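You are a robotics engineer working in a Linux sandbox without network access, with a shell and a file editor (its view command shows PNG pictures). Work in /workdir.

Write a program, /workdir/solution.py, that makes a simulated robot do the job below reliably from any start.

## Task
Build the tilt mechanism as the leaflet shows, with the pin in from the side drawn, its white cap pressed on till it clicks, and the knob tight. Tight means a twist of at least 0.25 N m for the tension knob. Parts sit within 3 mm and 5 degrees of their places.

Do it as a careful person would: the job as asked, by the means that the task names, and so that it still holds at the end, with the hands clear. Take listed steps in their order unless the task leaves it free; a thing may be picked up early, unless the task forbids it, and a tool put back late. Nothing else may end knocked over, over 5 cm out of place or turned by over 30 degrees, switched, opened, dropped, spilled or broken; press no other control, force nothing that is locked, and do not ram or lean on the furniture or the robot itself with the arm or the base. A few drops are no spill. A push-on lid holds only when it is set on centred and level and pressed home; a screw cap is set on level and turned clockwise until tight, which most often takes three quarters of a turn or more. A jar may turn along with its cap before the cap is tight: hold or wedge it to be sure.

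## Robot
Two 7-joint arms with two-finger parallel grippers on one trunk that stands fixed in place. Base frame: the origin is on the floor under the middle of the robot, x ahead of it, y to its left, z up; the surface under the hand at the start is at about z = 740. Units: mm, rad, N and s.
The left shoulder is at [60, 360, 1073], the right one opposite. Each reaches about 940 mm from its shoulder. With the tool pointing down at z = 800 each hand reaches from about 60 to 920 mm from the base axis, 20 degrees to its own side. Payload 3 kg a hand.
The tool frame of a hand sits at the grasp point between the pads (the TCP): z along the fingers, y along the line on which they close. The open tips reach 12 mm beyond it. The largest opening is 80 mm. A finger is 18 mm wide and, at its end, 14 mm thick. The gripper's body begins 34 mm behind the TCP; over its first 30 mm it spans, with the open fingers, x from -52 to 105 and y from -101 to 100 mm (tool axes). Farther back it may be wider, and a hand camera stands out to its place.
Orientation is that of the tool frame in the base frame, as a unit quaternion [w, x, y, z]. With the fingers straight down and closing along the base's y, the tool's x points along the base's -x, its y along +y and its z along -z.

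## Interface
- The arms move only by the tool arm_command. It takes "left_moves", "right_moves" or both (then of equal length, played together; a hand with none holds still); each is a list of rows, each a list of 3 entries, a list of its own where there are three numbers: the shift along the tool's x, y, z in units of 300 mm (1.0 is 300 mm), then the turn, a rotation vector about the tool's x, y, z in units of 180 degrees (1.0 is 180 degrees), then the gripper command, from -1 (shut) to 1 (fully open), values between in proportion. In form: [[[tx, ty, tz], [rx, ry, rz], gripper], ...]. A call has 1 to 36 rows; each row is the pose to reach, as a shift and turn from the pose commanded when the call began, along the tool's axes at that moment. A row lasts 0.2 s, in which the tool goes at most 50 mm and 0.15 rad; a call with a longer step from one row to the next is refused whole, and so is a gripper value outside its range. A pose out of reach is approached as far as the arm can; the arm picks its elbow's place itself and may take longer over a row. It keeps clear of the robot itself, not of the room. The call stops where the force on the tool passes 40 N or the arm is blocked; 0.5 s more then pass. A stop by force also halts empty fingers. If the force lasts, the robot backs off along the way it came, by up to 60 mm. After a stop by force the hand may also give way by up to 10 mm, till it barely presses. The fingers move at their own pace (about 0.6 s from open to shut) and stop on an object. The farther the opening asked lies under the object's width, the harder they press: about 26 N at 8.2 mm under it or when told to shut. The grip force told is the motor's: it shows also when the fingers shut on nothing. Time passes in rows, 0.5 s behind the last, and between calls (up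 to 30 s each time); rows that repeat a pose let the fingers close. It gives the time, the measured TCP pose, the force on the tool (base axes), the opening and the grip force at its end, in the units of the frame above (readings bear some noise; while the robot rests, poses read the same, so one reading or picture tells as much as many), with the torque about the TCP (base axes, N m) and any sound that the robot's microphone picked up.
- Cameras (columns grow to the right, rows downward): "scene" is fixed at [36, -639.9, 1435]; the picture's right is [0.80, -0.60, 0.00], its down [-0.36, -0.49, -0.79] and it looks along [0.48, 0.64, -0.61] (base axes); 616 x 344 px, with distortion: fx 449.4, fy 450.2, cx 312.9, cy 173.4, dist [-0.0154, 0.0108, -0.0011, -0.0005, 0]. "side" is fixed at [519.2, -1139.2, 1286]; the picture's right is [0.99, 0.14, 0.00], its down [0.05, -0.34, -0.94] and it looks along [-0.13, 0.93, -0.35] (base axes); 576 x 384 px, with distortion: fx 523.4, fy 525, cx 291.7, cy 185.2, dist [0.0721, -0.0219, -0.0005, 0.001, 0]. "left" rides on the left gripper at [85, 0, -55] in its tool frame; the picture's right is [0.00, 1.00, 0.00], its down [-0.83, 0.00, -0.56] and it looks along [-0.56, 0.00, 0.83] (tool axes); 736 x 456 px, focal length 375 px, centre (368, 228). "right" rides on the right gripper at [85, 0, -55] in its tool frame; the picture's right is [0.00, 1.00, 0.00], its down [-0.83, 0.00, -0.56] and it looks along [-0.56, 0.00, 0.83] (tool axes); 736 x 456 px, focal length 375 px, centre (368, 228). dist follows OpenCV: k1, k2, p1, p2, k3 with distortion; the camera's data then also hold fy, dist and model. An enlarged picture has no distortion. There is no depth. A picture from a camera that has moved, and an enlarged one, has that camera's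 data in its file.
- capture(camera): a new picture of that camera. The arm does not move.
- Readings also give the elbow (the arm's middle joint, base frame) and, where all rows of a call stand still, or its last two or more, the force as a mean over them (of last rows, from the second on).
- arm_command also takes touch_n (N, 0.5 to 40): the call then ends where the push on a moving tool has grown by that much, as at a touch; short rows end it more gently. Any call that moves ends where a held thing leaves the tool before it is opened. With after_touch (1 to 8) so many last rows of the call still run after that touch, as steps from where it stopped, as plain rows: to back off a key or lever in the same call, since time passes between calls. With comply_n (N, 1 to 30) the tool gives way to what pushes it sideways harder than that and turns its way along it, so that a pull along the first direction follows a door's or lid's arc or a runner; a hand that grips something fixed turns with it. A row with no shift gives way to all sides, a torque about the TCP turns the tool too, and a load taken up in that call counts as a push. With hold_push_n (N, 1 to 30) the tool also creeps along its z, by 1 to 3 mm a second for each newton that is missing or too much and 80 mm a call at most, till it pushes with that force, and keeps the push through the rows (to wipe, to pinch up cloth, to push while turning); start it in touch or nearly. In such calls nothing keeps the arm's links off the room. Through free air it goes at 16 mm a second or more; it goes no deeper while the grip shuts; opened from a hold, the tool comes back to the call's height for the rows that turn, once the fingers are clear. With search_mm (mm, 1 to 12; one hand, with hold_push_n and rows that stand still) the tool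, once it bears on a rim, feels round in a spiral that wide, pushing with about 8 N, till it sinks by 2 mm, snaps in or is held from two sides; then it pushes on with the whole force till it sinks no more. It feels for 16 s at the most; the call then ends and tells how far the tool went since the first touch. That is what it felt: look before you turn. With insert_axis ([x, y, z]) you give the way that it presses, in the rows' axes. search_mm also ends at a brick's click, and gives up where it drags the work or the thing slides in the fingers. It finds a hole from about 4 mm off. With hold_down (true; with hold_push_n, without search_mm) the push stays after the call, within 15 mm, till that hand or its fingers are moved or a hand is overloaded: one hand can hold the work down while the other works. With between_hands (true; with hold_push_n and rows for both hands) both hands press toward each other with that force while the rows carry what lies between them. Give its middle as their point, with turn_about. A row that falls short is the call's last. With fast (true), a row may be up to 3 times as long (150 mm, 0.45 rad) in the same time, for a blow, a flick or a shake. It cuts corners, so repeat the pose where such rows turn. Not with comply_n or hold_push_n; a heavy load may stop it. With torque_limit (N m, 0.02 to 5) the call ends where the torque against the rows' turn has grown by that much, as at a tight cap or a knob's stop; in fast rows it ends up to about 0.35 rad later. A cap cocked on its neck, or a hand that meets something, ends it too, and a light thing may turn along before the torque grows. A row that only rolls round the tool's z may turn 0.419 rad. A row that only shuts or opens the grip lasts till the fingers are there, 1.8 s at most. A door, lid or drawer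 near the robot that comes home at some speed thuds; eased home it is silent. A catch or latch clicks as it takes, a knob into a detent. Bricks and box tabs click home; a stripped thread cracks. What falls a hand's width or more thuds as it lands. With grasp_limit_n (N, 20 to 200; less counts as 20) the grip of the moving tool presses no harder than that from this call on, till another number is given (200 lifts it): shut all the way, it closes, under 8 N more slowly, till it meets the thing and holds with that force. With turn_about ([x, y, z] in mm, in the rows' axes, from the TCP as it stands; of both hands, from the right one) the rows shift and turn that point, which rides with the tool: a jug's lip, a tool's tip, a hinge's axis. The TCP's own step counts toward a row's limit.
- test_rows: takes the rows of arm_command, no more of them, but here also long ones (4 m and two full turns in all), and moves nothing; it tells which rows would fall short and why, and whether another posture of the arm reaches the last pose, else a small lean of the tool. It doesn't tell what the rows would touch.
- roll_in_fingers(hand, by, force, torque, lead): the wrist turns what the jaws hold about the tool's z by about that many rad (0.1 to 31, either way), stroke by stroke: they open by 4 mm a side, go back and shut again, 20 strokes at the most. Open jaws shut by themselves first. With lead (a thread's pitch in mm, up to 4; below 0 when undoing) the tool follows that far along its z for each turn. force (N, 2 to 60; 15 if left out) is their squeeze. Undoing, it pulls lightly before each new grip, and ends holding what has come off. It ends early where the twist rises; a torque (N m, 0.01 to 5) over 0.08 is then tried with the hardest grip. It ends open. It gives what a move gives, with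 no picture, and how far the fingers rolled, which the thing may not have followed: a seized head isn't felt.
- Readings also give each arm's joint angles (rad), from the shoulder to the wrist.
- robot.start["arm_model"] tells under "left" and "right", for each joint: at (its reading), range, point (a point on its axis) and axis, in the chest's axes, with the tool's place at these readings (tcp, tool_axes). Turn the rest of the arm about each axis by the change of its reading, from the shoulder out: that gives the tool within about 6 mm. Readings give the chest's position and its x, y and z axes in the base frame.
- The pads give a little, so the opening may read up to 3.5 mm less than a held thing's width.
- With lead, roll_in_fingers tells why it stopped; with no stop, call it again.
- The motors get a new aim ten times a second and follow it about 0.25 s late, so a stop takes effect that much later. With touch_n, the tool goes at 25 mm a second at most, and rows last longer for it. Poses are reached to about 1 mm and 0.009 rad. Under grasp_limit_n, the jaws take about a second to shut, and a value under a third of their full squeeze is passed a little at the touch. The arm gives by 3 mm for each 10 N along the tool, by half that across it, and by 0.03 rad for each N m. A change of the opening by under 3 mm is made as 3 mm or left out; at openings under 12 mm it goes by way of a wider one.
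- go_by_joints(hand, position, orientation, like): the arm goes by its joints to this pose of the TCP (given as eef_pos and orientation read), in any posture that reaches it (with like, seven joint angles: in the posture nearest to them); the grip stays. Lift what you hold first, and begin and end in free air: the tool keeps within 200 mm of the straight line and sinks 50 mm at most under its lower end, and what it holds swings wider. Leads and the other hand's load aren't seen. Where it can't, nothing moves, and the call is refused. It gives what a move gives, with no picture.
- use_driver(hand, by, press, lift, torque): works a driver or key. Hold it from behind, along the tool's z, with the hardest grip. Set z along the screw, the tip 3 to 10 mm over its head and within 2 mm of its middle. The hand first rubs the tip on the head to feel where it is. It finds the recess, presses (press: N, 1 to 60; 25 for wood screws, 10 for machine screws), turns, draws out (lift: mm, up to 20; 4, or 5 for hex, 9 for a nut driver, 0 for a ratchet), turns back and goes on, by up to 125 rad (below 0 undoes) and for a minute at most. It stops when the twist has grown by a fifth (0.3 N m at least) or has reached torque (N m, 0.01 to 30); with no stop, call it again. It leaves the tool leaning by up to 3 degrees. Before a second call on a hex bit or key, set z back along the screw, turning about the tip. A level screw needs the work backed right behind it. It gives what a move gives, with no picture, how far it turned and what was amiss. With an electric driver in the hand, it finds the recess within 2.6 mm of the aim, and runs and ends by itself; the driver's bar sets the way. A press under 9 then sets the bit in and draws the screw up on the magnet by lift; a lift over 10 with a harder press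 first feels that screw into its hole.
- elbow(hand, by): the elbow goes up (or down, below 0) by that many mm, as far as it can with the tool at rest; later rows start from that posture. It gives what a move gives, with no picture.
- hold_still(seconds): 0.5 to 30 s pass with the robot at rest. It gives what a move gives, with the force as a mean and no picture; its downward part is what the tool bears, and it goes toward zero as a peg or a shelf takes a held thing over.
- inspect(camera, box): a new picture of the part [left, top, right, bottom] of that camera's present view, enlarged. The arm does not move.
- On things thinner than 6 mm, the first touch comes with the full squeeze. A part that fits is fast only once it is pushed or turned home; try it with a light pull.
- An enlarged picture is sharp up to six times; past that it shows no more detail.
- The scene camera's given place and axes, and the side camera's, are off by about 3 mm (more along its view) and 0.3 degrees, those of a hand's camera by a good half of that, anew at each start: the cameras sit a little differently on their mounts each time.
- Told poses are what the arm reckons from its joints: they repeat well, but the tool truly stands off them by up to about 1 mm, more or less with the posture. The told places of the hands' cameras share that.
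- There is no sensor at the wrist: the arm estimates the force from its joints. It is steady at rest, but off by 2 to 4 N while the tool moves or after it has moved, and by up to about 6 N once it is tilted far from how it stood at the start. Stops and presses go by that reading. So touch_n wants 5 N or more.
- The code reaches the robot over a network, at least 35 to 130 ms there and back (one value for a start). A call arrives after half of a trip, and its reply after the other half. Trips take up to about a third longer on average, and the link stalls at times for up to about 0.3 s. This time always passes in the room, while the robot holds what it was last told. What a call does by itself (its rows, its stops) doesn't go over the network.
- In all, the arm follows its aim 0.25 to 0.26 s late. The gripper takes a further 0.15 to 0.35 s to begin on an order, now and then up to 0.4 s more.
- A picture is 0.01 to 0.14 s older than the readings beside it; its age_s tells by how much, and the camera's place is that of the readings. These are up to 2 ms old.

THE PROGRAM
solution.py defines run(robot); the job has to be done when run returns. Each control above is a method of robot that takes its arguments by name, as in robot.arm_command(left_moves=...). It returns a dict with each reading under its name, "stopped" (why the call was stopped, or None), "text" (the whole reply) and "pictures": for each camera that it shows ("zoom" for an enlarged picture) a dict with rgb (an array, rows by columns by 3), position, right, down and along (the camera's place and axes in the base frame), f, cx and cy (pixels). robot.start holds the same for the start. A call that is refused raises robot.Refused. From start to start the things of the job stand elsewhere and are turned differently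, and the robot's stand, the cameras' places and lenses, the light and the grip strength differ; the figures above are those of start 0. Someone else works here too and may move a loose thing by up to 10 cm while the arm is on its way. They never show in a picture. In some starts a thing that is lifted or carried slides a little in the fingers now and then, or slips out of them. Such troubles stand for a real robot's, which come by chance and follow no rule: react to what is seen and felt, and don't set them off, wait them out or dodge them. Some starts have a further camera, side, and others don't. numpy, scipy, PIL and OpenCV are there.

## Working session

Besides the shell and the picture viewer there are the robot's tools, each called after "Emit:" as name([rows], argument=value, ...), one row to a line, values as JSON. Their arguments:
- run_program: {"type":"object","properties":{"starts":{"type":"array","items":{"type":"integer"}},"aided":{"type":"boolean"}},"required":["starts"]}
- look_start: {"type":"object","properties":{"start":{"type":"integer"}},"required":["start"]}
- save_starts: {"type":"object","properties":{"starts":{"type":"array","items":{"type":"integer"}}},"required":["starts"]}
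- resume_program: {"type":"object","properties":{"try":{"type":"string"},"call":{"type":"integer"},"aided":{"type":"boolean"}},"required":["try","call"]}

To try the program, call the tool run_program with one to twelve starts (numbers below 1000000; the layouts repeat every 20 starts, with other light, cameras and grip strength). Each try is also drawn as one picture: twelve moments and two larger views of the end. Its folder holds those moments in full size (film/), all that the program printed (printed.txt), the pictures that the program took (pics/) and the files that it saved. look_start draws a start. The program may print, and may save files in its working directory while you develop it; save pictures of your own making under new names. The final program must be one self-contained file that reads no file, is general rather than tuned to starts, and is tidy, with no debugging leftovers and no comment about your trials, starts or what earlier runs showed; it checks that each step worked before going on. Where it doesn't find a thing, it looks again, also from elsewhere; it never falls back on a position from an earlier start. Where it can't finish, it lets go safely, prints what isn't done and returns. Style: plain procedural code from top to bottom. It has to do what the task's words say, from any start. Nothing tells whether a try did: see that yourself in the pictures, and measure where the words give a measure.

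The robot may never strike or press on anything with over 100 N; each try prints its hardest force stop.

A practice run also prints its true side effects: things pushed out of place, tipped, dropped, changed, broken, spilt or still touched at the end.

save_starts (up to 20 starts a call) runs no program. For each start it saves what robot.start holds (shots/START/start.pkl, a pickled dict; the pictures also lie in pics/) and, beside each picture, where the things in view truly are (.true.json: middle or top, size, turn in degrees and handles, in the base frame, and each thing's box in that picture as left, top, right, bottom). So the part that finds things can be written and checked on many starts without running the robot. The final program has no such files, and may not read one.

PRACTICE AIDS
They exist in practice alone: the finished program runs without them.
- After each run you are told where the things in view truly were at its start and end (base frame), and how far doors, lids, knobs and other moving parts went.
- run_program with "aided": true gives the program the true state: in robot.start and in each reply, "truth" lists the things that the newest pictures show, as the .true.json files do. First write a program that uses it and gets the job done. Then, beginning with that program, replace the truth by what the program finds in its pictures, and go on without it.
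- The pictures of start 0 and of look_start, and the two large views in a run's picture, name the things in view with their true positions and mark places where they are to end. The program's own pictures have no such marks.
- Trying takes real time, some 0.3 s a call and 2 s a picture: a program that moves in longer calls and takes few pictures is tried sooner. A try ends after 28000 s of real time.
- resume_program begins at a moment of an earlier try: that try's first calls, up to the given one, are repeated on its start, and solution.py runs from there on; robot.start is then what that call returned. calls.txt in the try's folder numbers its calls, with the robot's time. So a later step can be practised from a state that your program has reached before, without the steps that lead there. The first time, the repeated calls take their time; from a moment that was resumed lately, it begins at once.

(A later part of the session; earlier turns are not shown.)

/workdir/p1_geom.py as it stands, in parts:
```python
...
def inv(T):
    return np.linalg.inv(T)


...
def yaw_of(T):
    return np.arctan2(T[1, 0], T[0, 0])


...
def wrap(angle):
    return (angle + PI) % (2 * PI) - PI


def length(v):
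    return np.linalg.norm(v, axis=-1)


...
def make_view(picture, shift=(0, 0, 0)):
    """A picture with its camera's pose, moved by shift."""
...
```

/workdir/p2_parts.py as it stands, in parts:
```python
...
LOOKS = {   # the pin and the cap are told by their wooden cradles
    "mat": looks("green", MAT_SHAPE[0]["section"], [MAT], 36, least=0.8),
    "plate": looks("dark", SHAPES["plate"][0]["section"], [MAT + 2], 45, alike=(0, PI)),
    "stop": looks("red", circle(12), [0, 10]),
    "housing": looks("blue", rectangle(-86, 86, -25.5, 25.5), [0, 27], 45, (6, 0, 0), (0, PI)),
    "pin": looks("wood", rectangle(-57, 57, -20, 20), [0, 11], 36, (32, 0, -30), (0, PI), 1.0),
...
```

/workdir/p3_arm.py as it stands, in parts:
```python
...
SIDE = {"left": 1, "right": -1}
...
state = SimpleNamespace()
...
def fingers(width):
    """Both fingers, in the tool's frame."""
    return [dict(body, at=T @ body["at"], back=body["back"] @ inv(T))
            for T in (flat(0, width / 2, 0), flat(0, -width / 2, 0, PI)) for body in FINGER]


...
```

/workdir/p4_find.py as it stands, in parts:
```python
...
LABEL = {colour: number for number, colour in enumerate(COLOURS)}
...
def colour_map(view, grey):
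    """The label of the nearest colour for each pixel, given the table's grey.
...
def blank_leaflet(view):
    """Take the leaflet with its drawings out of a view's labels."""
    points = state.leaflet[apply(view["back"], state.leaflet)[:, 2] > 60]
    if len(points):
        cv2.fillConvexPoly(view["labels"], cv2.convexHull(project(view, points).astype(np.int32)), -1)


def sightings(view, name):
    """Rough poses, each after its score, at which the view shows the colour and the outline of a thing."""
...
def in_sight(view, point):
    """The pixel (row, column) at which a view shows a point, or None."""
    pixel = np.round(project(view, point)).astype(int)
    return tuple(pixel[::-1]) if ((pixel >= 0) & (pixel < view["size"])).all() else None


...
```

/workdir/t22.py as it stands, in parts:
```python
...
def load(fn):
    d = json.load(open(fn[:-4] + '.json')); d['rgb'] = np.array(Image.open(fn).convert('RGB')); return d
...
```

Emit:
run_program(starts=[432,433,434,435,436,437,438,439,440,441,442,443])

```text
start 432: the program ran to its end; ended at 574 s after 377 calls; force stops 0; side effects: none; picture: runs/047_start432/film.png
truly, at the start (base frame, mm): seat plate middle [697.0, 101.0, 791.0], turned 1.0 degrees; rubber stop middle [472.0, 401.0, 745.0], turned 23.0 degrees; rubber stop middle [437.0, 8.0, 745.0], turned 161.0 degrees; rocker housing middle [493.0, 275.0, 770.0], turned -66.0 degrees; pivot pin middle [594.0, 402.0, 770.0], turned 0.0 degrees; spring cup middle [651.0, -347.0, 745.0], turned -85.0 degrees; tilt spring middle [432.0, -101.0, 760.0], turned 161.0 degrees; spring cover middle [746.0, -124.0, 753.0], turned -99.0 degrees; pin cap middle [507.0, -90.0, 769.0], turned 180.0 degrees; tension knob middle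 [545.0, -178.0, 754.0], turned 4.0 degrees
truly, at the end (base frame, mm): seat plate middle [612.0, 73.0, 791.0], turned -90.0 degrees; rubber stop middle [545.0, 74.0, 752.0], turned -5.0 degrees; rubber stop middle [691.0, 73.0, 752.0], turned -107.0 degrees; rocker housing middle [617.0, 74.0, 787.0], turned -91.0 degrees; pivot pin middle [612.0, 74.0, 770.0], turned 0.0 degrees; spring cup middle [662.0, 74.0, 790.0], turned -56.0 degrees; tilt spring middle [662.0, 73.0, 808.0], turned 133.0 degrees; spring cover middle [661.0, 73.0, 817.0], turned -85.0 degrees; pin cap middle [612.0, 34.0, 770.0], turned 180.0 degrees; tension knob middle [662.0, 73.0, 845.0], turned 102.0 degrees
The tilt mechanism is built.

start 433: the program ran to its end; ended at 664 s after 440 calls; force stops 0; side effects: none; picture: runs/047_start433/film.png
truly, at the start (base frame, mm): seat plate middle [582.0, -54.0, 791.0], turned -174.0 degrees; rubber stop middle [448.0, 98.0, 745.0], turned 24.0 degrees; rubber stop middle [620.0, 154.0, 745.0], turned 34.0 degrees; rocker housing middle [710.0, 261.0, 770.0], turned -64.0 degrees; pivot pin middle [595.0, 302.0, 770.0], turned 0.0 degrees; spring cup middle [680.0, -368.0, 745.0], turned 69.0 degrees; tilt spring middle [559.0, -275.0, 760.0], turned -160.0 degrees; spring cover middle [476.0, -309.0, 753.0], turned 140.0 degrees; pin cap middle [507.0, -190.0, 769.0], turned 180.0 degrees; tension knob middle [710.0, -269.0, 754.0], turned 119.0 degrees
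truly, at the end (base frame, mm): seat plate middle [640.0, -11.0, 791.0], turned -90.0 degrees; rubber stop middle [719.0, -11.0, 752.0], turned 147.0 degrees; rubber stop middle [575.0, -10.0, 752.0], turned 31.0 degrees; rocker housing middle [646.0, -10.0, 787.0], turned -91.0 degrees; pivot pin middle [640.0, -9.0, 770.0], turned 0.0 degrees; spring cup middle [691.0, -11.0, 790.0], turned 98.0 degrees; tilt spring middle [691.0, -11.0, 808.0], turned -155.0 degrees; spring cover middle [690.0, -10.0, 817.0], turned 171.0 degrees; pin cap middle [640.0, -50.0, 770.0], turned -180.0 degrees; tension knob middle [690.0, -11.0, 845.0], turned -80.0 degrees
placing the plate: the plate has slipped out of the fingers
the knob: the knob has slipped out of the fingers
The tilt mechanism is built.

start 434: the program ran to its end; ended at 533 s after 337 calls; force stops 0; side effects: none; picture: runs/047_start434/film.png
truly, at the start (base frame, mm): seat plate middle [617.0, 81.0, 791.0], turned 178.0 degrees; rubber stop middle [685.0, 422.0, 745.0], turned -162.0 degrees; rubber stop middle [439.0, 247.0, 745.0], turned 146.0 degrees; rocker housing middle [708.0, 265.0, 770.0], turned -106.0 degrees; pivot pin middle [594.0, 352.0, 770.0], turned 0.0 degrees; spring cup middle [570.0, -182.0, 745.0], turned 170.0 degrees; tilt spring middle [458.0, -298.0, 760.0], turned 46.0 degrees; spring cover middle [758.0, -147.0, 753.0], turned 22.0 degrees; pin cap middle [507.0, -140.0, 769.0], turned 180.0 degrees; tension knob middle [582.0, -296.0, 754.0], turned -150.0 degrees
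truly, at the end (base frame, mm): seat plate middle [632.0, 36.0, 791.0], turned -90.0 degrees; rubber stop middle [565.0, 36.0, 752.0], turned 169.0 degrees; rubber stop middle [711.0, 37.0, 752.0], turned -153.0 degrees; rocker housing middle [639.0, 36.0, 787.0], turned -90.0 degrees; pivot pin middle [632.0, 37.0, 770.0], turned 0.0 degrees; spring cup middle [682.0, 37.0, 790.0], turned 155.0 degrees; tilt spring middle [682.0, 36.0, 808.0], turned 49.0 degrees; spring cover middle [682.0, 37.0, 817.0], turned 37.0 degrees; pin cap middle [632.0, -4.0, 770.0], turned -180.0 degrees; tension knob middle [682.0, 36.0, 845.0], turned 4.0 degrees
The tilt mechanism is built.

start 435: the program ran to its end; ended at 643 s after 409 calls; force stops 0; side effects: none; picture: runs/047_start435/film.png
truly, at the start (base frame, mm): seat plate middle [609.0, -100.0, 790.0], turned -89.0 degrees; rubber stop middle [481.0, 329.0, 745.0], turned 54.0 degrees; rubber stop middle [711.0, 336.0, 745.0], turned -24.0 degrees; rocker housing middle [433.0, 207.0, 770.0], turned -24.0 degrees; pivot pin middle [545.0, 352.0, 770.0], turned 0.0 degrees; spring cup middle [428.0, -301.0, 745.0], turned 161.0 degrees; tilt spring middle [396.0, -156.0, 760.0], turned -42.0 degrees; spring cover middle [680.0, -251.0, 753.0], turned 26.0 degrees; pin cap middle [457.0, -140.0, 769.0], turned 180.0 degrees; tension knob middle [506.0, -296.0, 754.0], turned 176.0 degrees; leaflet middle [875.0, 73.0, 873.0], turned -103.0 degrees
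truly, at the end (base frame, mm): seat plate middle [589.0, 39.0, 791.0], turned -91.0 degrees; rubber stop middle [668.0, 39.0, 752.0], turned 23.0 degrees; rubber stop middle [523.0, 41.0, 752.0], turned -55.0 degrees; rocker housing middle [595.0, 39.0, 787.0], turned -91.0 degrees; pivot pin middle [589.0, 40.0, 770.0], turned 0.0 degrees; spring cup middle [638.0, 38.0, 790.0], turned -170.0 degrees; tilt spring middle [638.0, 39.0, 808.0], turned -27.0 degrees; spring cover middle [638.0, 39.0, 817.0], turned 40.0 degrees; pin cap middle [589.0, 0.0, 770.0], turned 179.0 degrees; tension knob middle [639.0, 39.0, 845.0], turned -13.0 degrees
the pin: the pin has slipped out of the fingers
The tilt mechanism is built.

start 436: the program ran to its end; ended at 598 s after 384 calls; force stops 0; side effects: none; picture: runs/047_start436/film.png
truly, at the start (base frame, mm): seat plate middle [640.0, -105.0, 791.0], turned 172.0 degrees; rubber stop middle [518.0, -62.0, 745.0], turned -173.0 degrees; rubber stop middle [726.0, 79.0, 745.0], turned -10.0 degrees; rocker housing middle [737.0, 198.0, 770.0], turned 13.0 degrees; pivot pin middle [645.0, 252.0, 770.0], turned 0.0 degrees; spring cup middle [612.0, -351.0, 745.0], turned 90.0 degrees; tilt spring middle [496.0, -360.0, 760.0], turned 141.0 degrees; spring cover middle [849.0, -380.0, 753.0], turned -69.0 degrees; pin cap middle [557.0, -240.0, 769.0], turned 180.0 degrees; tension knob middle [793.0, -224.0, 754.0], turned 159.0 degrees
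truly, at the end (base frame, mm): seat plate middle [646.0, -26.0, 791.0], turned -90.0 degrees; rubber stop middle [725.0, -26.0, 752.0], turned 170.0 degrees; rubber stop middle [580.0, -26.0, 752.0], turned -25.0 degrees; rocker housing middle [652.0, -25.0, 787.0], turned -90.0 degrees; pivot pin middle [646.0, -25.0, 770.0], turned 0.0 degrees; spring cup middle [697.0, -26.0, 790.0], turned 120.0 degrees; tilt spring middle [697.0, -27.0, 808.0], turned 158.0 degrees; spring cover middle [697.0, -26.0, 817.0], turned -40.0 degrees; pin cap middle [646.0, -66.0, 770.0], turned -180.0 degrees; tension knob middle [696.0, -26.0, 845.0], turned -28.0 degrees
The tilt mechanism is built.

start 437: the program ran to its end; ended at 562 s after 383 calls; force stops 0; side effects: none; picture: runs/047_start437/film.png
truly, at the start (base frame, mm): seat plate middle [591.0, 142.0, 791.0], turned -178.0 degrees; rubber stop middle [495.0, 381.0, 745.0], turned 14.0 degrees; rubber stop middle [724.0, 396.0, 745.0], turned 51.0 degrees; rocker housing middle [636.0, 291.0, 770.0], turned -91.0 degrees; pivot pin middle [595.0, 402.0, 770.0], turned 0.0 degrees; spring cup middle [606.0, -145.0, 745.0], turned -138.0 degrees; tilt spring middle [759.0, -154.0, 760.0], turned 19.0 degrees; spring cover middle [482.0, -236.0, 753.0], turned 155.0 degrees; pin cap middle [507.0, -90.0, 769.0], turned 180.0 degrees; tension knob middle [451.0, 17.0, 754.0], turned 82.0 degrees
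truly, at the end (base frame, mm): seat plate middle [610.0, 73.0, 791.0], turned -91.0 degrees; rubber stop middle [689.0, 72.0, 752.0], turned 44.0 degrees; rubber stop middle [544.0, 74.0, 752.0], turned 21.0 degrees; rocker housing middle [616.0, 73.0, 787.0], turned -91.0 degrees; pivot pin middle [610.0, 74.0, 770.0], turned -1.0 degrees; spring cup middle [660.0, 72.0, 790.0], turned -139.0 degrees; tilt spring middle [661.0, 72.0, 808.0], turned 20.0 degrees; spring cover middle [660.0, 72.0, 817.0], turned 170.0 degrees; pin cap middle [610.0, 34.0, 770.0], turned 179.0 degrees; tension knob middle [660.0, 73.0, 845.0], turned -140.0 degrees
The tilt mechanism is built.

start 438: the program ran to its end; ended at 530 s after 342 calls; force stops 0; side effects: none; picture: runs/047_start438/film.png
truly, at the start (base frame, mm): seat plate middle [635.0, 117.0, 791.0], turned 90.0 degrees; rubber stop middle [614.0, -1.0, 745.0], turned 148.0 degrees; rubber stop middle [650.0, 344.0, 745.0], turned 145.0 degrees; rocker housing middle [742.0, 403.0, 770.0], turned -9.0 degrees; pivot pin middle [594.0, 452.0, 770.0], turned 0.0 degrees; spring cup middle [643.0, -133.0, 745.0], turned 149.0 degrees; tilt spring middle [466.0, 6.0, 760.0], turned -159.0 degrees; spring cover middle [746.0, -159.0, 753.0], turned -75.0 degrees; pin cap middle [507.0, -40.0, 769.0], turned 180.0 degrees; tension knob middle [546.0, -173.0, 754.0], turned -85.0 degrees; leaflet middle [927.0, 65.0, 873.0], turned -95.0 degrees
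truly, at the end (base frame, mm): seat plate middle [575.0, 123.0, 791.0], turned -90.0 degrees; rubber stop middle [509.0, 124.0, 752.0], turned 120.0 degrees; rubber stop middle [653.0, 122.0, 752.0], turned 174.0 degrees; rocker housing middle [581.0, 123.0, 787.0], turned -91.0 degrees; pivot pin middle [575.0, 124.0, 770.0], turned 0.0 degrees; spring cup middle [625.0, 122.0, 790.0], turned 148.0 degrees; tilt spring middle [624.0, 122.0, 808.0], turned 167.0 degrees; spring cover middle [625.0, 122.0, 817.0], turned -61.0 degrees; pin cap middle [575.0, 83.0, 770.0], turned 180.0 degrees; tension knob middle [625.0, 122.0, 845.0], turned 59.0 degrees
The tilt mechanism is built.

start 439: the program ran to its end; ended at 530 s after 361 calls; force stops 0; side effects: none; picture: runs/047_start439/film.png
truly, at the start (base frame, mm): seat plate middle [655.0, 209.0, 791.0], turned -136.0 degrees; rubber stop middle [746.0, 504.0, 745.0], turned -25.0 degrees; rubber stop middle [705.0, 394.0, 745.0], turned 30.0 degrees; rocker housing middle [473.0, 226.0, 770.0], turned 174.0 degrees; pivot pin middle [595.0, 452.0, 770.0], turned 0.0 degrees; spring cup middle [523.0, -158.0, 745.0], turned 123.0 degrees; tilt spring middle [591.0, -65.0, 760.0], turned -50.0 degrees; spring cover middle [754.0, -216.0, 753.0], turned 17.0 degrees; pin cap middle [507.0, -40.0, 769.0], turned 180.0 degrees; tension knob middle [656.0, -66.0, 754.0], turned 3.0 degrees
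truly, at the end (base frame, mm): seat plate middle [609.0, 80.0, 791.0], turned -90.0 degrees; rubber stop middle [543.0, 81.0, 752.0], turned -70.0 degrees; rubber stop middle [688.0, 79.0, 752.0], turned 89.0 degrees; rocker housing middle [615.0, 80.0, 787.0], turned -91.0 degrees; pivot pin middle [609.0, 81.0, 770.0], turned -1.0 degrees; spring cup middle [659.0, 80.0, 790.0], turned 121.0 degrees; tilt spring middle [659.0, 81.0, 808.0], turned -23.0 degrees; spring cover middle [659.0, 80.0, 817.0], turned 30.0 degrees; pin cap middle [609.0, 40.0, 770.0], turned 179.0 degrees; tension knob middle [659.0, 79.0, 845.0], turned 112.0 degrees
The tilt mechanism is built.

start 440: the program ran to its end; ended at 1333 s after 1030 calls; force stops 0; side effects: none; picture: runs/047_start440/film.png
truly, at the start (base frame, mm): seat plate middle [492.0, 1.0, 791.0], turned -99.0 degrees; rubber stop middle [307.0, -68.0, 745.0], turned 96.0 degrees; rubber stop middle [265.0, 106.0, 745.0], turned 160.0 degrees; rocker housing middle [405.0, 204.0, 770.0], turned 107.0 degrees; pivot pin middle [444.0, 352.0, 770.0], turned 0.0 degrees; spring cup middle [405.0, -213.0, 745.0], turned 73.0 degrees; tilt spring middle [482.0, -213.0, 760.0], turned 103.0 degrees; spring cover middle [559.0, -184.0, 753.0], turned -147.0 degrees; pin cap middle [357.0, -140.0, 769.0], turned 180.0 degrees; tension knob middle [453.0, -303.0, 754.0], turned 151.0 degrees; leaflet middle [733.0, 52.0, 873.0], turned -90.0 degrees; folding rule middle [845.0, 460.0, 757.0], turned -80.0 degrees
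truly, at the end (base frame, mm): seat plate middle [526.0, 37.0, 791.0], turned -91.0 degrees; rubber stop middle [606.0, 36.0, 752.0], turned 21.0 degrees; rubber stop middle [460.0, 38.0, 752.0], turned 144.0 degrees; rocker housing middle [474.0, 54.0, 800.0], turned -105.0 degrees; pivot pin middle [444.0, 352.0, 770.0], turned 0.0 degrees; spring cup middle [405.0, -213.0, 745.0], turned 73.0 degrees; tilt spring middle [482.0, -213.0, 760.0], turned 103.0 degrees; spring cover middle [559.0, -184.0, 753.0], turned -147.0 degrees; pin cap middle [357.0, -140.0, 769.0], turned 180.0 degrees; tension knob middle [453.0, -303.0, 754.0], turned 151.0 degrees; masking tape middle [825.0, -390.0, 752.0], turned -90.0 degrees; folding rule middle [845.0, 460.0, 757.0], turned -80.0 degrees
the housing: the housing has slipped out of the fingers
the housing: the plate is not where it was
the housing: the housing has slipped out of the fingers
the housing: the plate is nowhere to be seen
the housing: the plate is nowhere to be seen
the housing: the plate is nowhere to be seen
the housing: the plate is nowhere to be seen
the housing: the plate is nowhere to be seen
the housing: the plate is nowhere to be seen
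the housing: the plate is nowhere to be seen
the housing: the plate is nowhere to be seen
the housing: the plate is nowhere to be seen
Not done: the housing, the pin, the cap, the cup, the spring, the cover, the knob

start 441: the program ran to its end; ended at 541 s after 342 calls; force stops 0; side effects: none; picture: runs/047_start441/film.png
truly, at the start (base frame, mm): seat plate middle [518.0, 115.0, 791.0], turned 14.0 degrees; rubber stop middle [432.0, 471.0, 745.0], turned -79.0 degrees; rubber stop middle [460.0, 373.0, 745.0], turned -99.0 degrees; rocker housing middle [688.0, 368.0, 770.0], turned 28.0 degrees; pivot pin middle [545.0, 402.0, 770.0], turned 0.0 degrees; spring cup middle [529.0, -71.0, 745.0], turned -143.0 degrees; tilt spring middle [402.0, -84.0, 760.0], turned 25.0 degrees; spring cover middle [540.0, -257.0, 753.0], turned 57.0 degrees; pin cap middle [457.0, -90.0, 769.0], turned 180.0 degrees; tension knob middle [631.0, -118.0, 754.0], turned -170.0 degrees; leaflet middle [870.0, -2.0, 873.0], turned -90.0 degrees
truly, at the end (base frame, mm): seat plate middle [590.0, 90.0, 791.0], turned -90.0 degrees; rubber stop middle [669.0, 90.0, 752.0], turned -64.0 degrees; rubber stop middle [524.0, 91.0, 752.0], turned -145.0 degrees; rocker housing middle [596.0, 90.0, 787.0], turned -91.0 degrees; pivot pin middle [590.0, 91.0, 770.0], turned 0.0 degrees; spring cup middle [640.0, 90.0, 790.0], turned -128.0 degrees; tilt spring middle [640.0, 90.0, 808.0], turned 65.0 degrees; spring cover middle [640.0, 91.0, 817.0], turned 86.0 degrees; pin cap middle [590.0, 51.0, 770.0], turned 180.0 degrees; tension knob middle [640.0, 90.0, 845.0], turned -2.0 degrees
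The tilt mechanism is built.

start 442: the program ran to its end; ended at 584 s after 385 calls; force stops 0; side effects: none; picture: runs/047_start442/film.png
truly, at the start (base frame, mm): seat plate middle [726.0, 155.0, 791.0], turned 139.0 degrees; rubber stop middle [497.0, 99.0, 745.0], turned -119.0 degrees; rubber stop middle [481.0, 187.0, 745.0], turned 85.0 degrees; rocker housing middle [532.0, 461.0, 770.0], turned 89.0 degrees; pivot pin middle [644.0, 452.0, 770.0], turned 0.0 degrees; spring cup middle [588.0, -168.0, 745.0], turned 51.0 degrees; tilt spring middle [660.0, -127.0, 760.0], turned 156.0 degrees; spring cover middle [772.0, -203.0, 753.0], turned 126.0 degrees; pin cap middle [557.0, -40.0, 769.0], turned 180.0 degrees; tension knob middle [750.0, -59.0, 754.0], turned 34.0 degrees
truly, at the end (base frame, mm): seat plate middle [633.0, 80.0, 791.0], turned -90.0 degrees; rubber stop middle [567.0, 81.0, 752.0], turned -165.0 degrees; rubber stop middle [712.0, 80.0, 752.0], turned 158.0 degrees; rocker housing middle [640.0, 79.0, 787.0], turned -91.0 degrees; pivot pin middle [633.0, 81.0, 770.0], turned 0.0 degrees; spring cup middle [683.0, 79.0, 790.0], turned 66.0 degrees; tilt spring middle [684.0, 79.0, 808.0], turned 153.0 degrees; spring cover middle [683.0, 79.0, 817.0], turned 144.0 degrees; pin cap middle [633.0, 40.0, 770.0], turned 180.0 degrees; tension knob middle [683.0, 79.0, 845.0], turned 162.0 degrees
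placing the plate: something is in the way of the plate
The tilt mechanism is built.

start 443: the program ran to its end; ended at 611 s after 393 calls; force stops 0; side effects: none; picture: runs/047_start443/film.png
truly, at the start (base frame, mm): seat plate middle [585.0, 72.0, 791.0], turned -1.0 degrees; rubber stop middle [474.0, 87.0, 745.0], turned -68.0 degrees; rubber stop middle [499.0, 256.0, 745.0], turned 161.0 degrees; rocker housing middle [713.0, 360.0, 770.0], turned -150.0 degrees; pivot pin middle [594.0, 352.0, 770.0], turned 0.0 degrees; spring cup middle [594.0, -132.0, 745.0], turned -74.0 degrees; tilt spring middle [688.0, -101.0, 760.0], turned 147.0 degrees; spring cover middle [718.0, -166.0, 753.0], turned 88.0 degrees; pin cap middle [507.0, -140.0, 769.0], turned 180.0 degrees; tension knob middle [585.0, -239.0, 754.0], turned 11.0 degrees; leaflet middle [932.0, -4.0, 873.0], turned -85.0 degrees
truly, at the end (base frame, mm): seat plate middle [633.0, 39.0, 791.0], turned -90.0 degrees; rubber stop middle [568.0, 40.0, 752.0], turned -67.0 degrees; rubber stop middle [713.0, 38.0, 752.0], turned -138.0 degrees; rocker housing middle [640.0, 40.0, 787.0], turned -91.0 degrees; pivot pin middle [633.0, 40.0, 770.0], turned 0.0 degrees; spring cup middle [684.0, 39.0, 790.0], turned -74.0 degrees; tilt spring middle [684.0, 38.0, 808.0], turned 144.0 degrees; spring cover middle [684.0, 38.0, 817.0], turned 70.0 degrees; pin cap middle [633.0, 0.0, 770.0], turned 180.0 degrees; tension knob middle [683.0, 39.0, 845.0], turned 170.0 degrees
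the cover: the cover has slipped out of the fingers
The tilt mechanism is built.
```

```bash
cd /workdir; sed -n '/===== the housing/,$p' runs/047_start440/log.txt | grep -v "^      \[" | head -48 | cut -c1-200; grep -n "left the tool" runs/047_start440/log.txt | cut -c1-120; grep -B8 "in the way" runs/047_start442/log.txt | cut -c1-200
```

```text
===== the housing after call 121
  plan housing right ready cost 0.81 [384.2  198.86 738.41] up [0. 0. 1.] gap 20.0 w 37 [-45   0  47] tilt -0.00 last None
   see 048 r housing 0.47 0.47/564 0.42/586  at [394.46 200.65 739.08] yaw -163.1 moved [  10.35   -1.21    0.68   -0.28   -0.09 -179.71]  
   see 049 r housing 0.92 0.92/563 0.52/587  at [411.54 205.58 739.96] yaw -163.3 moved [  12.44   -1.24   -0.04    0.2     0.02 -179.3 ]  
  plan housing left RELAY cost 11.15 [411.54 205.58 739.96] up [-0.  0.  1.] gap 20.0 w 37 [-45   0  47] tilt -0.00 last 0.0
   see 050 l housing 0.82 0.82/586 0.53/563  at [411.17 205.48 739.26] yaw -163.2 moved [ 0.38 -0.01 -0.71  0.15  0.13  0.07]  
  plan housing left RELAY cost 9.35 [411.17 205.48 739.26] up [-0.  0.  1.] gap 20.0 w 37 [-45   0  47] tilt -0.00 last 0.0
   see 051 l housing 0.76   at [411.05 205.66 739.58] yaw -163.2 moved [ 0.06 -0.21  0.32  0.21  0.12 -0.01]  
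   see 052 l housing 0.90   at [317.07 138.25 759.55] yaw -90.7 moved [-1.7  -0.95 -2.87 -0.41  2.69 -0.56]  
   see 053 l housing 0.91 0.91/414 0.90/415 0.90/415  at [317.48 138.24 759.53] yaw -90.5 moved [-1.68 -0.53 -2.89 -0.27  2.59 -0.36]  
   see 054 l housing 0.89   at [317.57 138.46 759.5 ] yaw -90.2 moved [-0.23  0.08 -0.04  0.24 -0.12  0.3 ]  
  plan housing left ready cost 2.52 [319.02 136.1  740.  ] up [0. 0. 1.] gap 20.0 w 37 [-45   0  47] tilt -0.00 last None
   see 055 l housing 0.88 0.88/585 0.54/563  at [316.79 136.62 739.68] yaw -90.3 moved [-0.53 -2.23 -0.32  0.01 -0.27 -0.41]  
  plan housing left ready cost 0.85 [316.79 136.62 739.68] up [-0.  0.  1.] gap 20.0 w 37 [-45   0  47] tilt -0.00 last None
   see 056 l housing 0.89   at [316.58 136.75 739.58] yaw -90.3 moved [-0.13 -0.21 -0.1  -0.04 -0.25 -0.04]  
!!!!! SETBACK the housing has slipped out of the fingers
   see 057 l cup 0.31 0.31/167 0.23/343 up [ 0.  0. -1.] at [843.85 572.87 750.99] yaw 0.0 moved [  3.85  -1.13  10.99 179.97  -0.     0.13]  
   see 058 l housing 0.70 0.70/561 0.54/598  at [318.88 136.15 739.28] yaw -90.6 moved [  12.28   -3.66   -0.72   -0.02   -0.5  -178.64]  
  plan housing left ready cost 2.75 [318.88 136.15 739.28] up [-0.  0.  1.] gap 20.0 w 37 [-45   0  47] tilt -0.00 last None
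   see 059 l housing 0.89 0.89/585 0.54/563  at [317.41 135.1  739.52] yaw -90.5 moved [ 1.07 -1.45  0.24  0.   -0.28  0.16]  
  plan housing left ready cost 0.85 [317.41 135.1  739.52] up [-0.  0.  1.] gap 20.0 w 37 [-45   0  47] tilt -0.00 last None
   see 060 l housing 0.92   at [317.1  134.97 739.78] yaw -90.5 moved [ 0.13 -0.31  0.27 -0.03 -0.24 -0.07]  
   see 061 l plate 0.29   at [485.22  37.45 743.86] yaw -1.0 moved [-2.56 -1.66  0.83  0.23 -0.15 -0.88]  
   see 062 l plate 0.27   at [485.2   37.29 743.23] yaw -1.1 moved [-2.58 -1.83  0.2  -0.01 -0.   -1.  ]  
!!!!! SETBACK the plate is not where it was
!!!!! SETBACK the housing has slipped out of the fingers
   see 063 l housing 0.34 0.34/459 0.30/551  at [473.64  49.2  743.84] yaw -32.9 moved [ 15.63   2.25   0.84   0.28  -0.55 179.16]  
   see 064 l cover 0.22 0.22/217 0.10/359  at [451.32   1.62 741.77] yaw 0.0 moved [-1.68  0.62 -1.23  0.04  0.11  0.  ]  
   see 065 l knob 0.17 0.17/374 0.16/350 0.16/346  at [456.37   5.06 741.83] yaw 15.5 moved [ 0.37  1.06 -1.17 -0.03 -0.09 15.46]  
   see 066 l cover 0.16 0.17/217 0.16/360 up [-0. -0. -1.] at [600.32   0.05 770.05] yaw 0.0 moved [  -2.68    2.05   27.05 -180.      0.      0.21]  
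   see 067 l knob 0.17 0.17/374 0.16/377 0.16/342  at [599.18   0.74 742.17] yaw 39.3 moved [-3.82 -0.26 -0.83 -0.12  0.02 39.32]  
   see 068 l cup 0.24 0.30/167 0.24/343  at [840.64 572.38 740.74] yaw -0.0 moved [ 0.64 -1.62  0.74  0.12  0.07 -0.  ]  
   see 069 l plate 0.26 0.26/1080 0.25/1103 0.24/1062  at [564.84  56.97 733.46] yaw -148.7 moved [   0.05    9.32   -6.54    0.07   -3.59 -148.63]  
   see 070 l housing 0.96 0.96/370 0.96/370 0.96/370 up [0.22 0.71 0.67] at [483.44  74.41 778.29] yaw -28.3 moved [  3.54  32.7   38.29  42.14 -23.23 -21.46]  
   see 071 l housing 0.97 0.97/367 0.53/529 up [0.22 0.71 0.67] at [483.44  74.43 778.34] yaw -28.3 moved [-0.07 -0.25 -0.09  0.01  0.01 -0.01]  
   see 072 r housing 0.33 0.33/447 0.26/553  at [481.42  82.01 741.51] yaw -21.9 moved [ 13.13   2.58  -1.49  -0.14   0.01 178.11]  
   see 073 r cover 0.20 0.20/222 0.13/354  at [600.99  74.44 740.93] yaw -0.0 moved [-5.01  1.44 -2.07  0.15  0.07 -0.  ]  
   see 074 r knob 0.20 0.20/373 0.19/378 0.18/352  at [601.12  66.08 741.24] yaw 17.6 moved [-4.88 -3.92 -1.76 -0.03  0.14 17.56]  
   see 075 r plate 0.28 0.28/923 0.27/907 0.26/990  at [531.92   9.99 733.37] yaw 60.1 moved [ -1.11 -18.06  -6.63   5.55   2.91  60.06]  
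   see 076 l cover 0.12 0.15/211 0.12/359 up [ 0. -0. -1.] at [446.78   2.59 771.09] yaw 0.0 moved [  -0.22    1.59   28.09 -179.94   -0.     -0.  ]  
   see 077 l knob 0.19 0.19/378 0.17/370 0.17/349  at [448.2    5.53 743.54] yaw 9.9 moved [ 1.2   1.53  0.54 -0.1   0.13  9.93]  
   see 078 l plate 0.26 0.26/856 0.25/820 0.24/1004  at [559.93  79.71 750.73] yaw 31.0 moved [-23.78  14.05  10.73   2.69  -0.54  31.06]  
   see 079 r housing 0.34 0.34/585 0.32/586  at [493.44  84.56 741.7 ] yaw -19.7 moved [  10.13    1.97   -1.3    -0.12   -0.21 -179.67]  
   see 080 r knob 0.16 0.16/374 0.16/374 0.16/323  at [ 448.82 -294.47  740.78] yaw 19.5 moved [-4.18 -4.47  0.78 -0.15 -0.07 19.48]  
   see 081 r cover 0.18 0.19/216 0.18/360 up [-0.  0. -1.] at [449.79 -10.3  769.78] yaw -0.0 moved [ -0.21  -2.3   26.78 179.97   0.    -0.21]  
   see 082 r knob 0.19 0.19/349 0.19/333 0.18/345 up [-0. -0. -1.] at [492.97  14.55 770.65] yaw -27.1 moved [   0.97   -1.45   27.65 -174.95   42.19    0.09]  
   see 083 r plate 0.25 0.25/1007 0.24/1063 0.24/1022  at [487.62   3.84 728.4 ] yaw 178.6 moved [ -2.58 -18.13 -11.6   -8.09   1.96 178.33]  
   see 084 l knob 0.18 0.18/374 0.17/377 0.16/373  at [598.97   8.19 744.21] yaw 32.5 moved [-1.03  4.19  1.21 -0.18  0.08 32.54]  
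170:      [162 t=199] l 4 [316.2 183.1 950.2] yaw 180 F [-0.1  1.7 -0.8] Mz -0.01 o 28.1 g 0.1 q [ 1.06 -0.62 -0.54 -2.2
210:      [198 t=246] l 14 [459.  105.3 908.5] yaw -74 F [-0.3  0.4 -0.4] Mz 0.05 o 19.9 g 0.1 q [ 0.48  0.05  0.09 -0.7
      [41 t=34] l 2 [725.8 153.3 775.8] yaw -131 F [-0.1  1.6 -0.3] Mz 0.11 o 60.2 g 30.3 q [-0.16  1.03  0.54 -1.97] Ey 368 {'grasp_limit_n': 200} 
      [42 t=34] l 1 [725.  153.6 794.2] yaw -131 F [  2.3   0.9 -10. ] Mz -0.02 o 60.2 g 29.7 q [-0.17  1.    0.55 -1.96] Ey 369  
      [43 t=38] l 14 [653.8  94.5 795.5] yaw -30 F [  0.4   0.6 -10.6] Mz -0.06 o 60.2 g 29.4 q [ 0.42  0.66  0.01 -0.22] Ey 254  
      [44 t=39] l 4 [632.8  78.  795.4] yaw -0 F [ 2.5 -0.1 -7.1] Mz 0.2 o 60.2 g 29.8 q [ 0.84  0.68 -0.35  0.39] Ey 185  
   see 018 l plate 0.90   at [632.44  77.77 762.59] yaw -0.1 moved [-0.13 -1.34 -0.06 -0.16  0.13 -0.16]  
      [46 t=40] l 1 [634.1  78.4 796.7] yaw -0 F [ 3.1  0.9 -0.2] Mz 0.05 o 61.1 g 2.1 q [ 0.85  0.68 -0.35  0.39] Ey 185 {'touch_n': 12} 
      [47 t=41] l 9 [633.6  79.  800.7] yaw -0 F [ 1.   0.2 -4. ] Mz -0.02 o 59.8 g 30.4 q [ 0.85  0.67 -0.36  0.39] Ey 186 {'touch_n': 8} stopped in row 1 (left hand): the force on the tool changed b
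      [48 t=42] l 4 [633.6  78.4 860.2] yaw 0 F [ 2.5  0.6 -9. ] Mz -0.1 o 59.8 g 30.0 q [ 0.91  0.54 -0.43  0.41] Ey 202  
!!!!! SETBACK something is in the way of the plate
```

View /workdir/runs/047_start440/film.png

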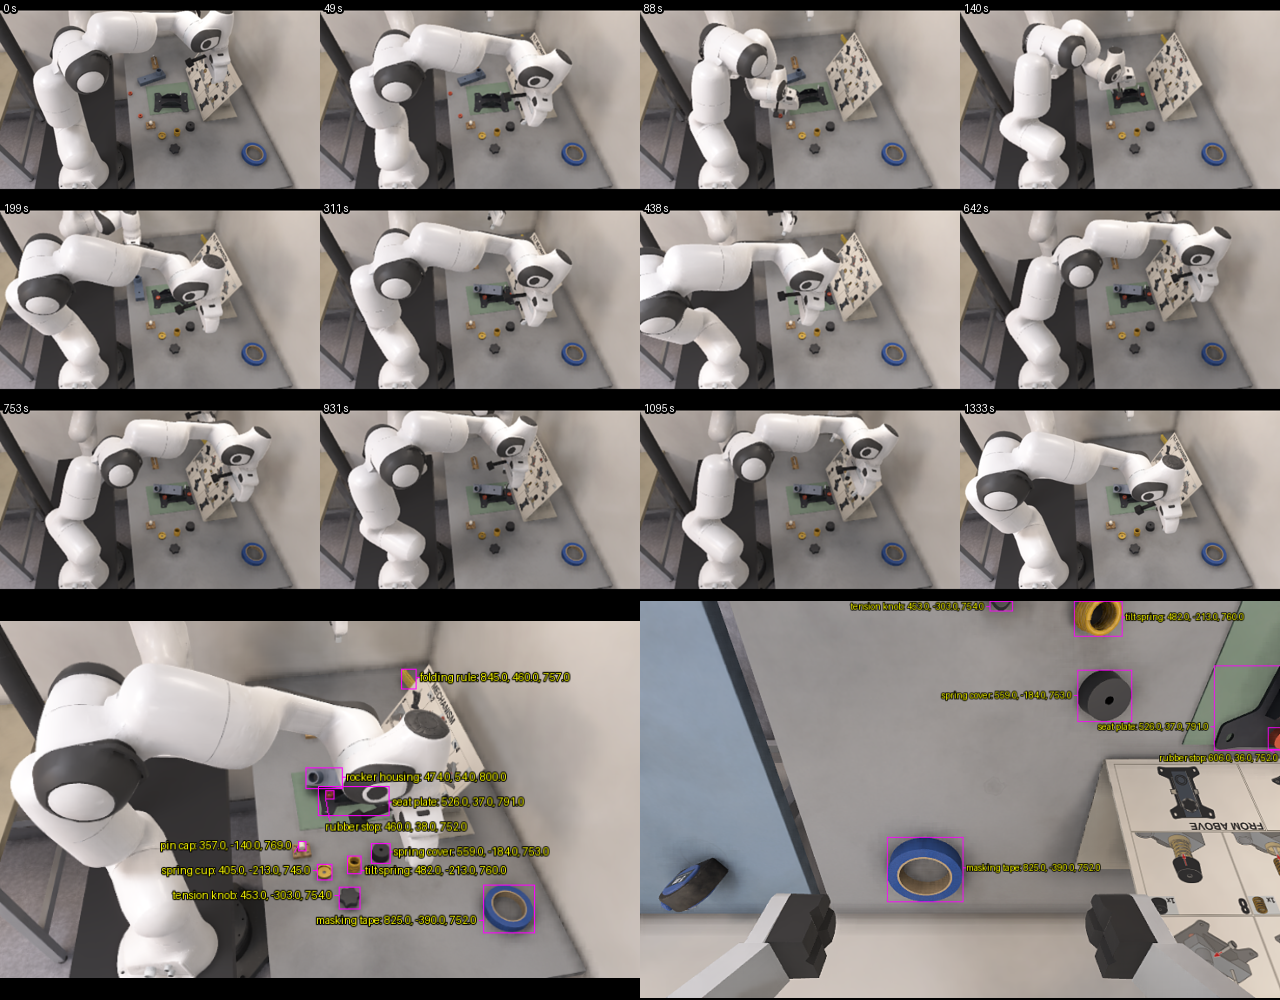

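```bash
cd /workdir && grep -h "plate is not where\|plate is nowhere" runs/0[2-4]*/printed.txt | sort | uniq -c; grep -l "plate is not where" runs/0[2-4]*/printed.txt | tr '\n' ' '; sed -n 1,40p t22.py; sed -n 200,212p runs/047_start440/log.txt | cut -c1-170
```

```text
      2 the first rubber stop: the plate is not where it was
      5 the housing: the plate is not where it was
      9 the housing: the plate is nowhere to be seen
runs/023_start62/printed.txt runs/025_start100/printed.txt runs/035_start355/printed.txt runs/047_start440/printed.txt import glob, json, pickle, time, sys
from PIL import Image
exec(compile(''.join(open(f).read() for f in ['p1_geom.py','p2_parts.py','p3_arm.py','p4_find.py','p5_job.py']), 'lib', 'exec'))
np.set_printoptions(precision=2, suppress=True, linewidth=200)
def load(fn):
    d = json.load(open(fn[:-4] + '.json')); d['rgb'] = np.array(Image.open(fn).convert('RGB')); return d
def draw(view, shape, T, out):
    im = (255 * (view["soft"] / 255) ** 0.7).astype(np.uint8).copy()
    for u, v in project(view, apply(T, visible_edges(view, shape, T)[:, :3])):
        cv2.circle(im, (int(u * 8), int(v * 8)), 8, (255, 0, 255), -1, cv2.LINE_AA, 3)
    cv2.imwrite(out, im[::-1, ::-1, ::-1])
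if __name__ == '__main__':
    run = '033_start359'
    vars(state).update(pickle.load(open(f'runs/{run}/state_187.pkl', 'rb')))
    print(state.cradles['pin'][:3, 3], yaw_of(state.cradles['pin']))
    C = [prism(rectangle(-25, 89, -20, 20), -30, -19, gap=1), prism(rectangle(5, 15, -9, 9), -19, -1, gap=1), prism(rectangle(53, 63, -9, 9), -19, -1, gap=1)]
    fs = sorted(glob.glob(f'runs/{run}/pics/*_zoom.png'))
    print([f[-12:-9] for f in fs])
    for k, fn in enumerate([f for f in fs if f[-12:-9] in ('137', '141','163','179','180', '181')]):
        v = make_view(load(fn))
        T, s, n = fit([v], C[:1], state.cradles['pin'], [3,3,.3,.004,.004,.02], reach=6)
        print(fn, T[:3,3], s)
        draw(v, C, T, f'/tmp/c{k}.jpg')
      [189 t=234] l 2 [317.7 180.1 794.7] yaw 180 F [ 0.9 -2.3 -1.1] Mz -0.04 o 37.8 g 26.2 q [ 1.15  0.13 -0.38 -2.94] Ey 266 {'grasp_limit_n': 200} 
      [190 t=235] l 1 [317.6 180.3 814.3] yaw 180 F [-0.4 -0.3 -6.3] Mz -0.04 o 37.8 g 25.8 q [ 1.33  0.01 -0.71 -2.56] Ey 308  
      [191 t=237] l 4 [317.6 180.8 950. ] yaw 180 F [ 1.4  0.2 -5.6] Mz -0.01 o 37.8 g 26.0 q [ 1.1  -0.62 -0.58 -2.21] Ey 494  
      [192 t=239] l go_by_joints [317.2 179.9 949.9] yaw 179 F [-0.1  0.1 -5.9] Mz 0.13 o 37.1 g 24.5 q [ 0.63 -0.54 -0.03 -2.52] Ey 416  
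      [193 t=242] l 13 [440.9  38.2 907.6] yaw -90 F [-6.4  1.6 -3.3] Mz -0.09 o 37.8 g 25.1 q [ 0.54  0.12  0.15 -0.86] Ey 288  
   see 061 l plate 0.29   at [485.22  37.45 743.86] yaw -1.0 moved [-2.56 -1.66  0.83  0.23 -0.15 -0.88]  
   see 062 l plate 0.27   at [485.2   37.29 743.23] yaw -1.1 moved [-2.58 -1.83  0.2  -0.01 -0.   -1.  ]  
!!!!! SETBACK the plate is not where it was
      [196 t=244] r 2 [ 539.3 -340.4 1050.7] yaw 0 F [ 1.5 -1.1 -0.1] Mz -0.01 o 80.0 g 0.1 q [ 0.56 -0.2  -0.5   0.13] Ey -389 {'grasp_limit_n': 200} 
      [197 t=244] r 2 [ 539.3 -340.4 1050.7] yaw 0 F [ 1.6 -0.9 -0.1] Mz 0.0 o 80.0 g 0.0 q [ 0.56 -0.2  -0.5   0.13] Ey -389 {'grasp_limit_n': 200} 
      [198 t=246] l 14 [459.  105.3 908.5] yaw -74 F [-0.3  0.4 -0.4] Mz 0.05 o 19.9 g 0.1 q [ 0.48  0.05  0.09 -0.73] Ey 308  stopped in row 4 (left hand): the held thin
!!!!! SETBACK the housing has slipped out of the fingers
      [199 t=247] l 2 [458.9 105.3 908.3] yaw -74 F [-0.8 -0.2 -1.2] Mz 0.01 o 24.2 g 0.0 q [ 0.48  0.05  0.09 -0.73] Ey 308 {'grasp_limit_n': 200} 
```

```bash
cd /workdir && cat > t41.py <<'E'
exec(open('t22.py').read().split("if __name__")[0])
def views_of(run, first=0):
    sts = sorted(int(f.split('_')[-1][:-4]) for f in glob.glob(run + '/state_*.pkl'))
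    allp = sorted(glob.glob(run + '/pics/*.png'), key=lambda f: int(f.split('/')[-1].split('_')[0]))
    return sts, [f for f in allp if 'zoom' not in f and f.split('_')[-1][:-4] in SIDE][first:]
def whole(fn):
    hand = fn.split('_')[-1][:-4]; p = load(fn)
    w = make_view(p); Tt = w['T'] @ inv(state.cameras[hand].mount)
    w = make_view(p, Tt[:3, :3] @ state.cameras[hand].shift); w['hand'] = [(fingers(80), Tt)]
    w['labels'] = colour_map(w, state.grey[hand]); blank_leaflet(w); return w
if __name__ == '__main__':
  for run, true in (('runs/047_start440', (526, 37)), ('runs/047_start433', (640, -11)), ('runs/047_start443', (633, 39))):
    sts, fs = views_of(run, 8); vars(state).update(pickle.load(open(f'{run}/state_{sts[-1]}.pkl', 'rb')))
    LOOKS['plate'].least = 0.6
    for fn in fs[:24]:
        w = whole(fn); old = sightings(w, 'plate')
        w['labels'][np.isin(w['labels'], [LABEL[c] for c in ('blue', 'red', 'gold')])] = -1
        new = sightings(w, 'plate')
        f = lambda s: ' '.join('%.2f(%.0f,%.0f)' % (a, length(T[:2, 3] - true), np.degrees(wrap(2 * yaw_of(T)) / 2)) for a, T in s[:2])
        if in_sight(w, np.r_[true, 750]): print(run[-3:], fn.split('/')[-1][:-4], f(old), '|', f(new))
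E
python t41.py
```

```text
440 038_left 1.45(47,-8) | 1.45(47,-8)
440 048_right 1.40(52,-8) | 1.40(52,-8)
440 061_right 1.26(52,-12) 0.79(309,-88) | 1.26(52,-12) 0.74(311,88)
440 085_right 0.72(37,0) 0.63(352,-88) | 0.72(37,0) 0.66(352,-88)
440 154_left 0.87(18,16) | 0.89(37,0) 0.74(206,16)
440 199_left 1.11(37,0) | 1.16(37,0)
440 201_right 1.13(37,0) | 1.18(37,0)
440 204_left 1.34(40,0) | 1.40(37,0) 0.61(232,76)
440 206_right 1.39(37,0) | 1.46(37,0)
440 237_left 0.85(4,0) | 1.11(4,0)
440 247_right 1.17(4,0) | 1.23(4,0)
440 255_left  | 0.83(4,0)
440 259_right 0.94(18,0) | 0.92(3,0)
440 283_left 1.08(6,0) | 1.17(6,0)
440 287_right 1.13(6,0) | 1.22(6,0)
440 294_left 0.95(352,-88) | 0.95(352,-88)
433 030_left 0.78(70,-88) | 0.78(70,-88) 0.67(291,28)
433 032_right 0.95(69,-84) | 0.95(69,-84)
433 037_left 0.76(73,-84) | 0.76(73,-84)
433 060_left 1.59(37,-32) | 1.59(37,-32) 0.62(288,24)
433 062_right 1.51(35,-32) | 1.52(33,-32)
433 067_left 1.16(33,-32) | 1.16(33,-32)
433 090_left 0.84(352,12) 0.63(1,0) | 0.84(352,12) 0.63(1,0)
433 142_left 1.01(4,0) | 1.05(4,0)
433 171_left 0.65(6,-4) | 0.80(288,40) 0.69(4,0)
433 196_left  | 
433 234_right 1.25(3,0) 0.78(289,-44) | 1.22(3,0) 0.78(289,-44)
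433 290_right 0.66(206,-80) | 0.66(206,-80)
433 313_right 0.88(3,0) 0.71(237,48) | 0.90(4,0) 0.71(237,48)
433 376_left 0.87(1,0) | 1.04(1,0)
433 382_right 0.82(1,0) | 1.05(1,0)
433 387_right 0.91(10,-4) | 0.85(10,-4)
443 024_right 1.23(61,88) 0.88(279,-88) | 1.23(61,88) 0.88(279,-88)
443 030_left 0.92(51,-84) | 0.92(51,-84) 0.77(334,-56)
443 032_right 0.92(53,-88) | 0.92(53,-88)
443 037_right 1.12(61,88) | 1.13(61,88)
443 095_left 1.33(1,0) | 1.35(1,0)
443 127_left  | 0.73(332,-68)
443 156_left  | 
443 194_right 1.22(2,0) 0.74(337,-36) | 1.19(2,0) 0.74(337,-36)
443 251_right 0.89(2,0) | 0.87(2,0)
443 272_right 1.02(5,0) | 0.99(8,4)
443 293_right 0.72(31,-20) | 0.69(8,-4)
443 309_left 0.77(13,8) | 0.97(4,0)
443 315_right 0.86(38,0) | 0.92(2,0)
443 320_right 1.04(25,-16) | 0.88(14,-8)
443 345_right 0.71(4,0) | 0.76(4,0)
```

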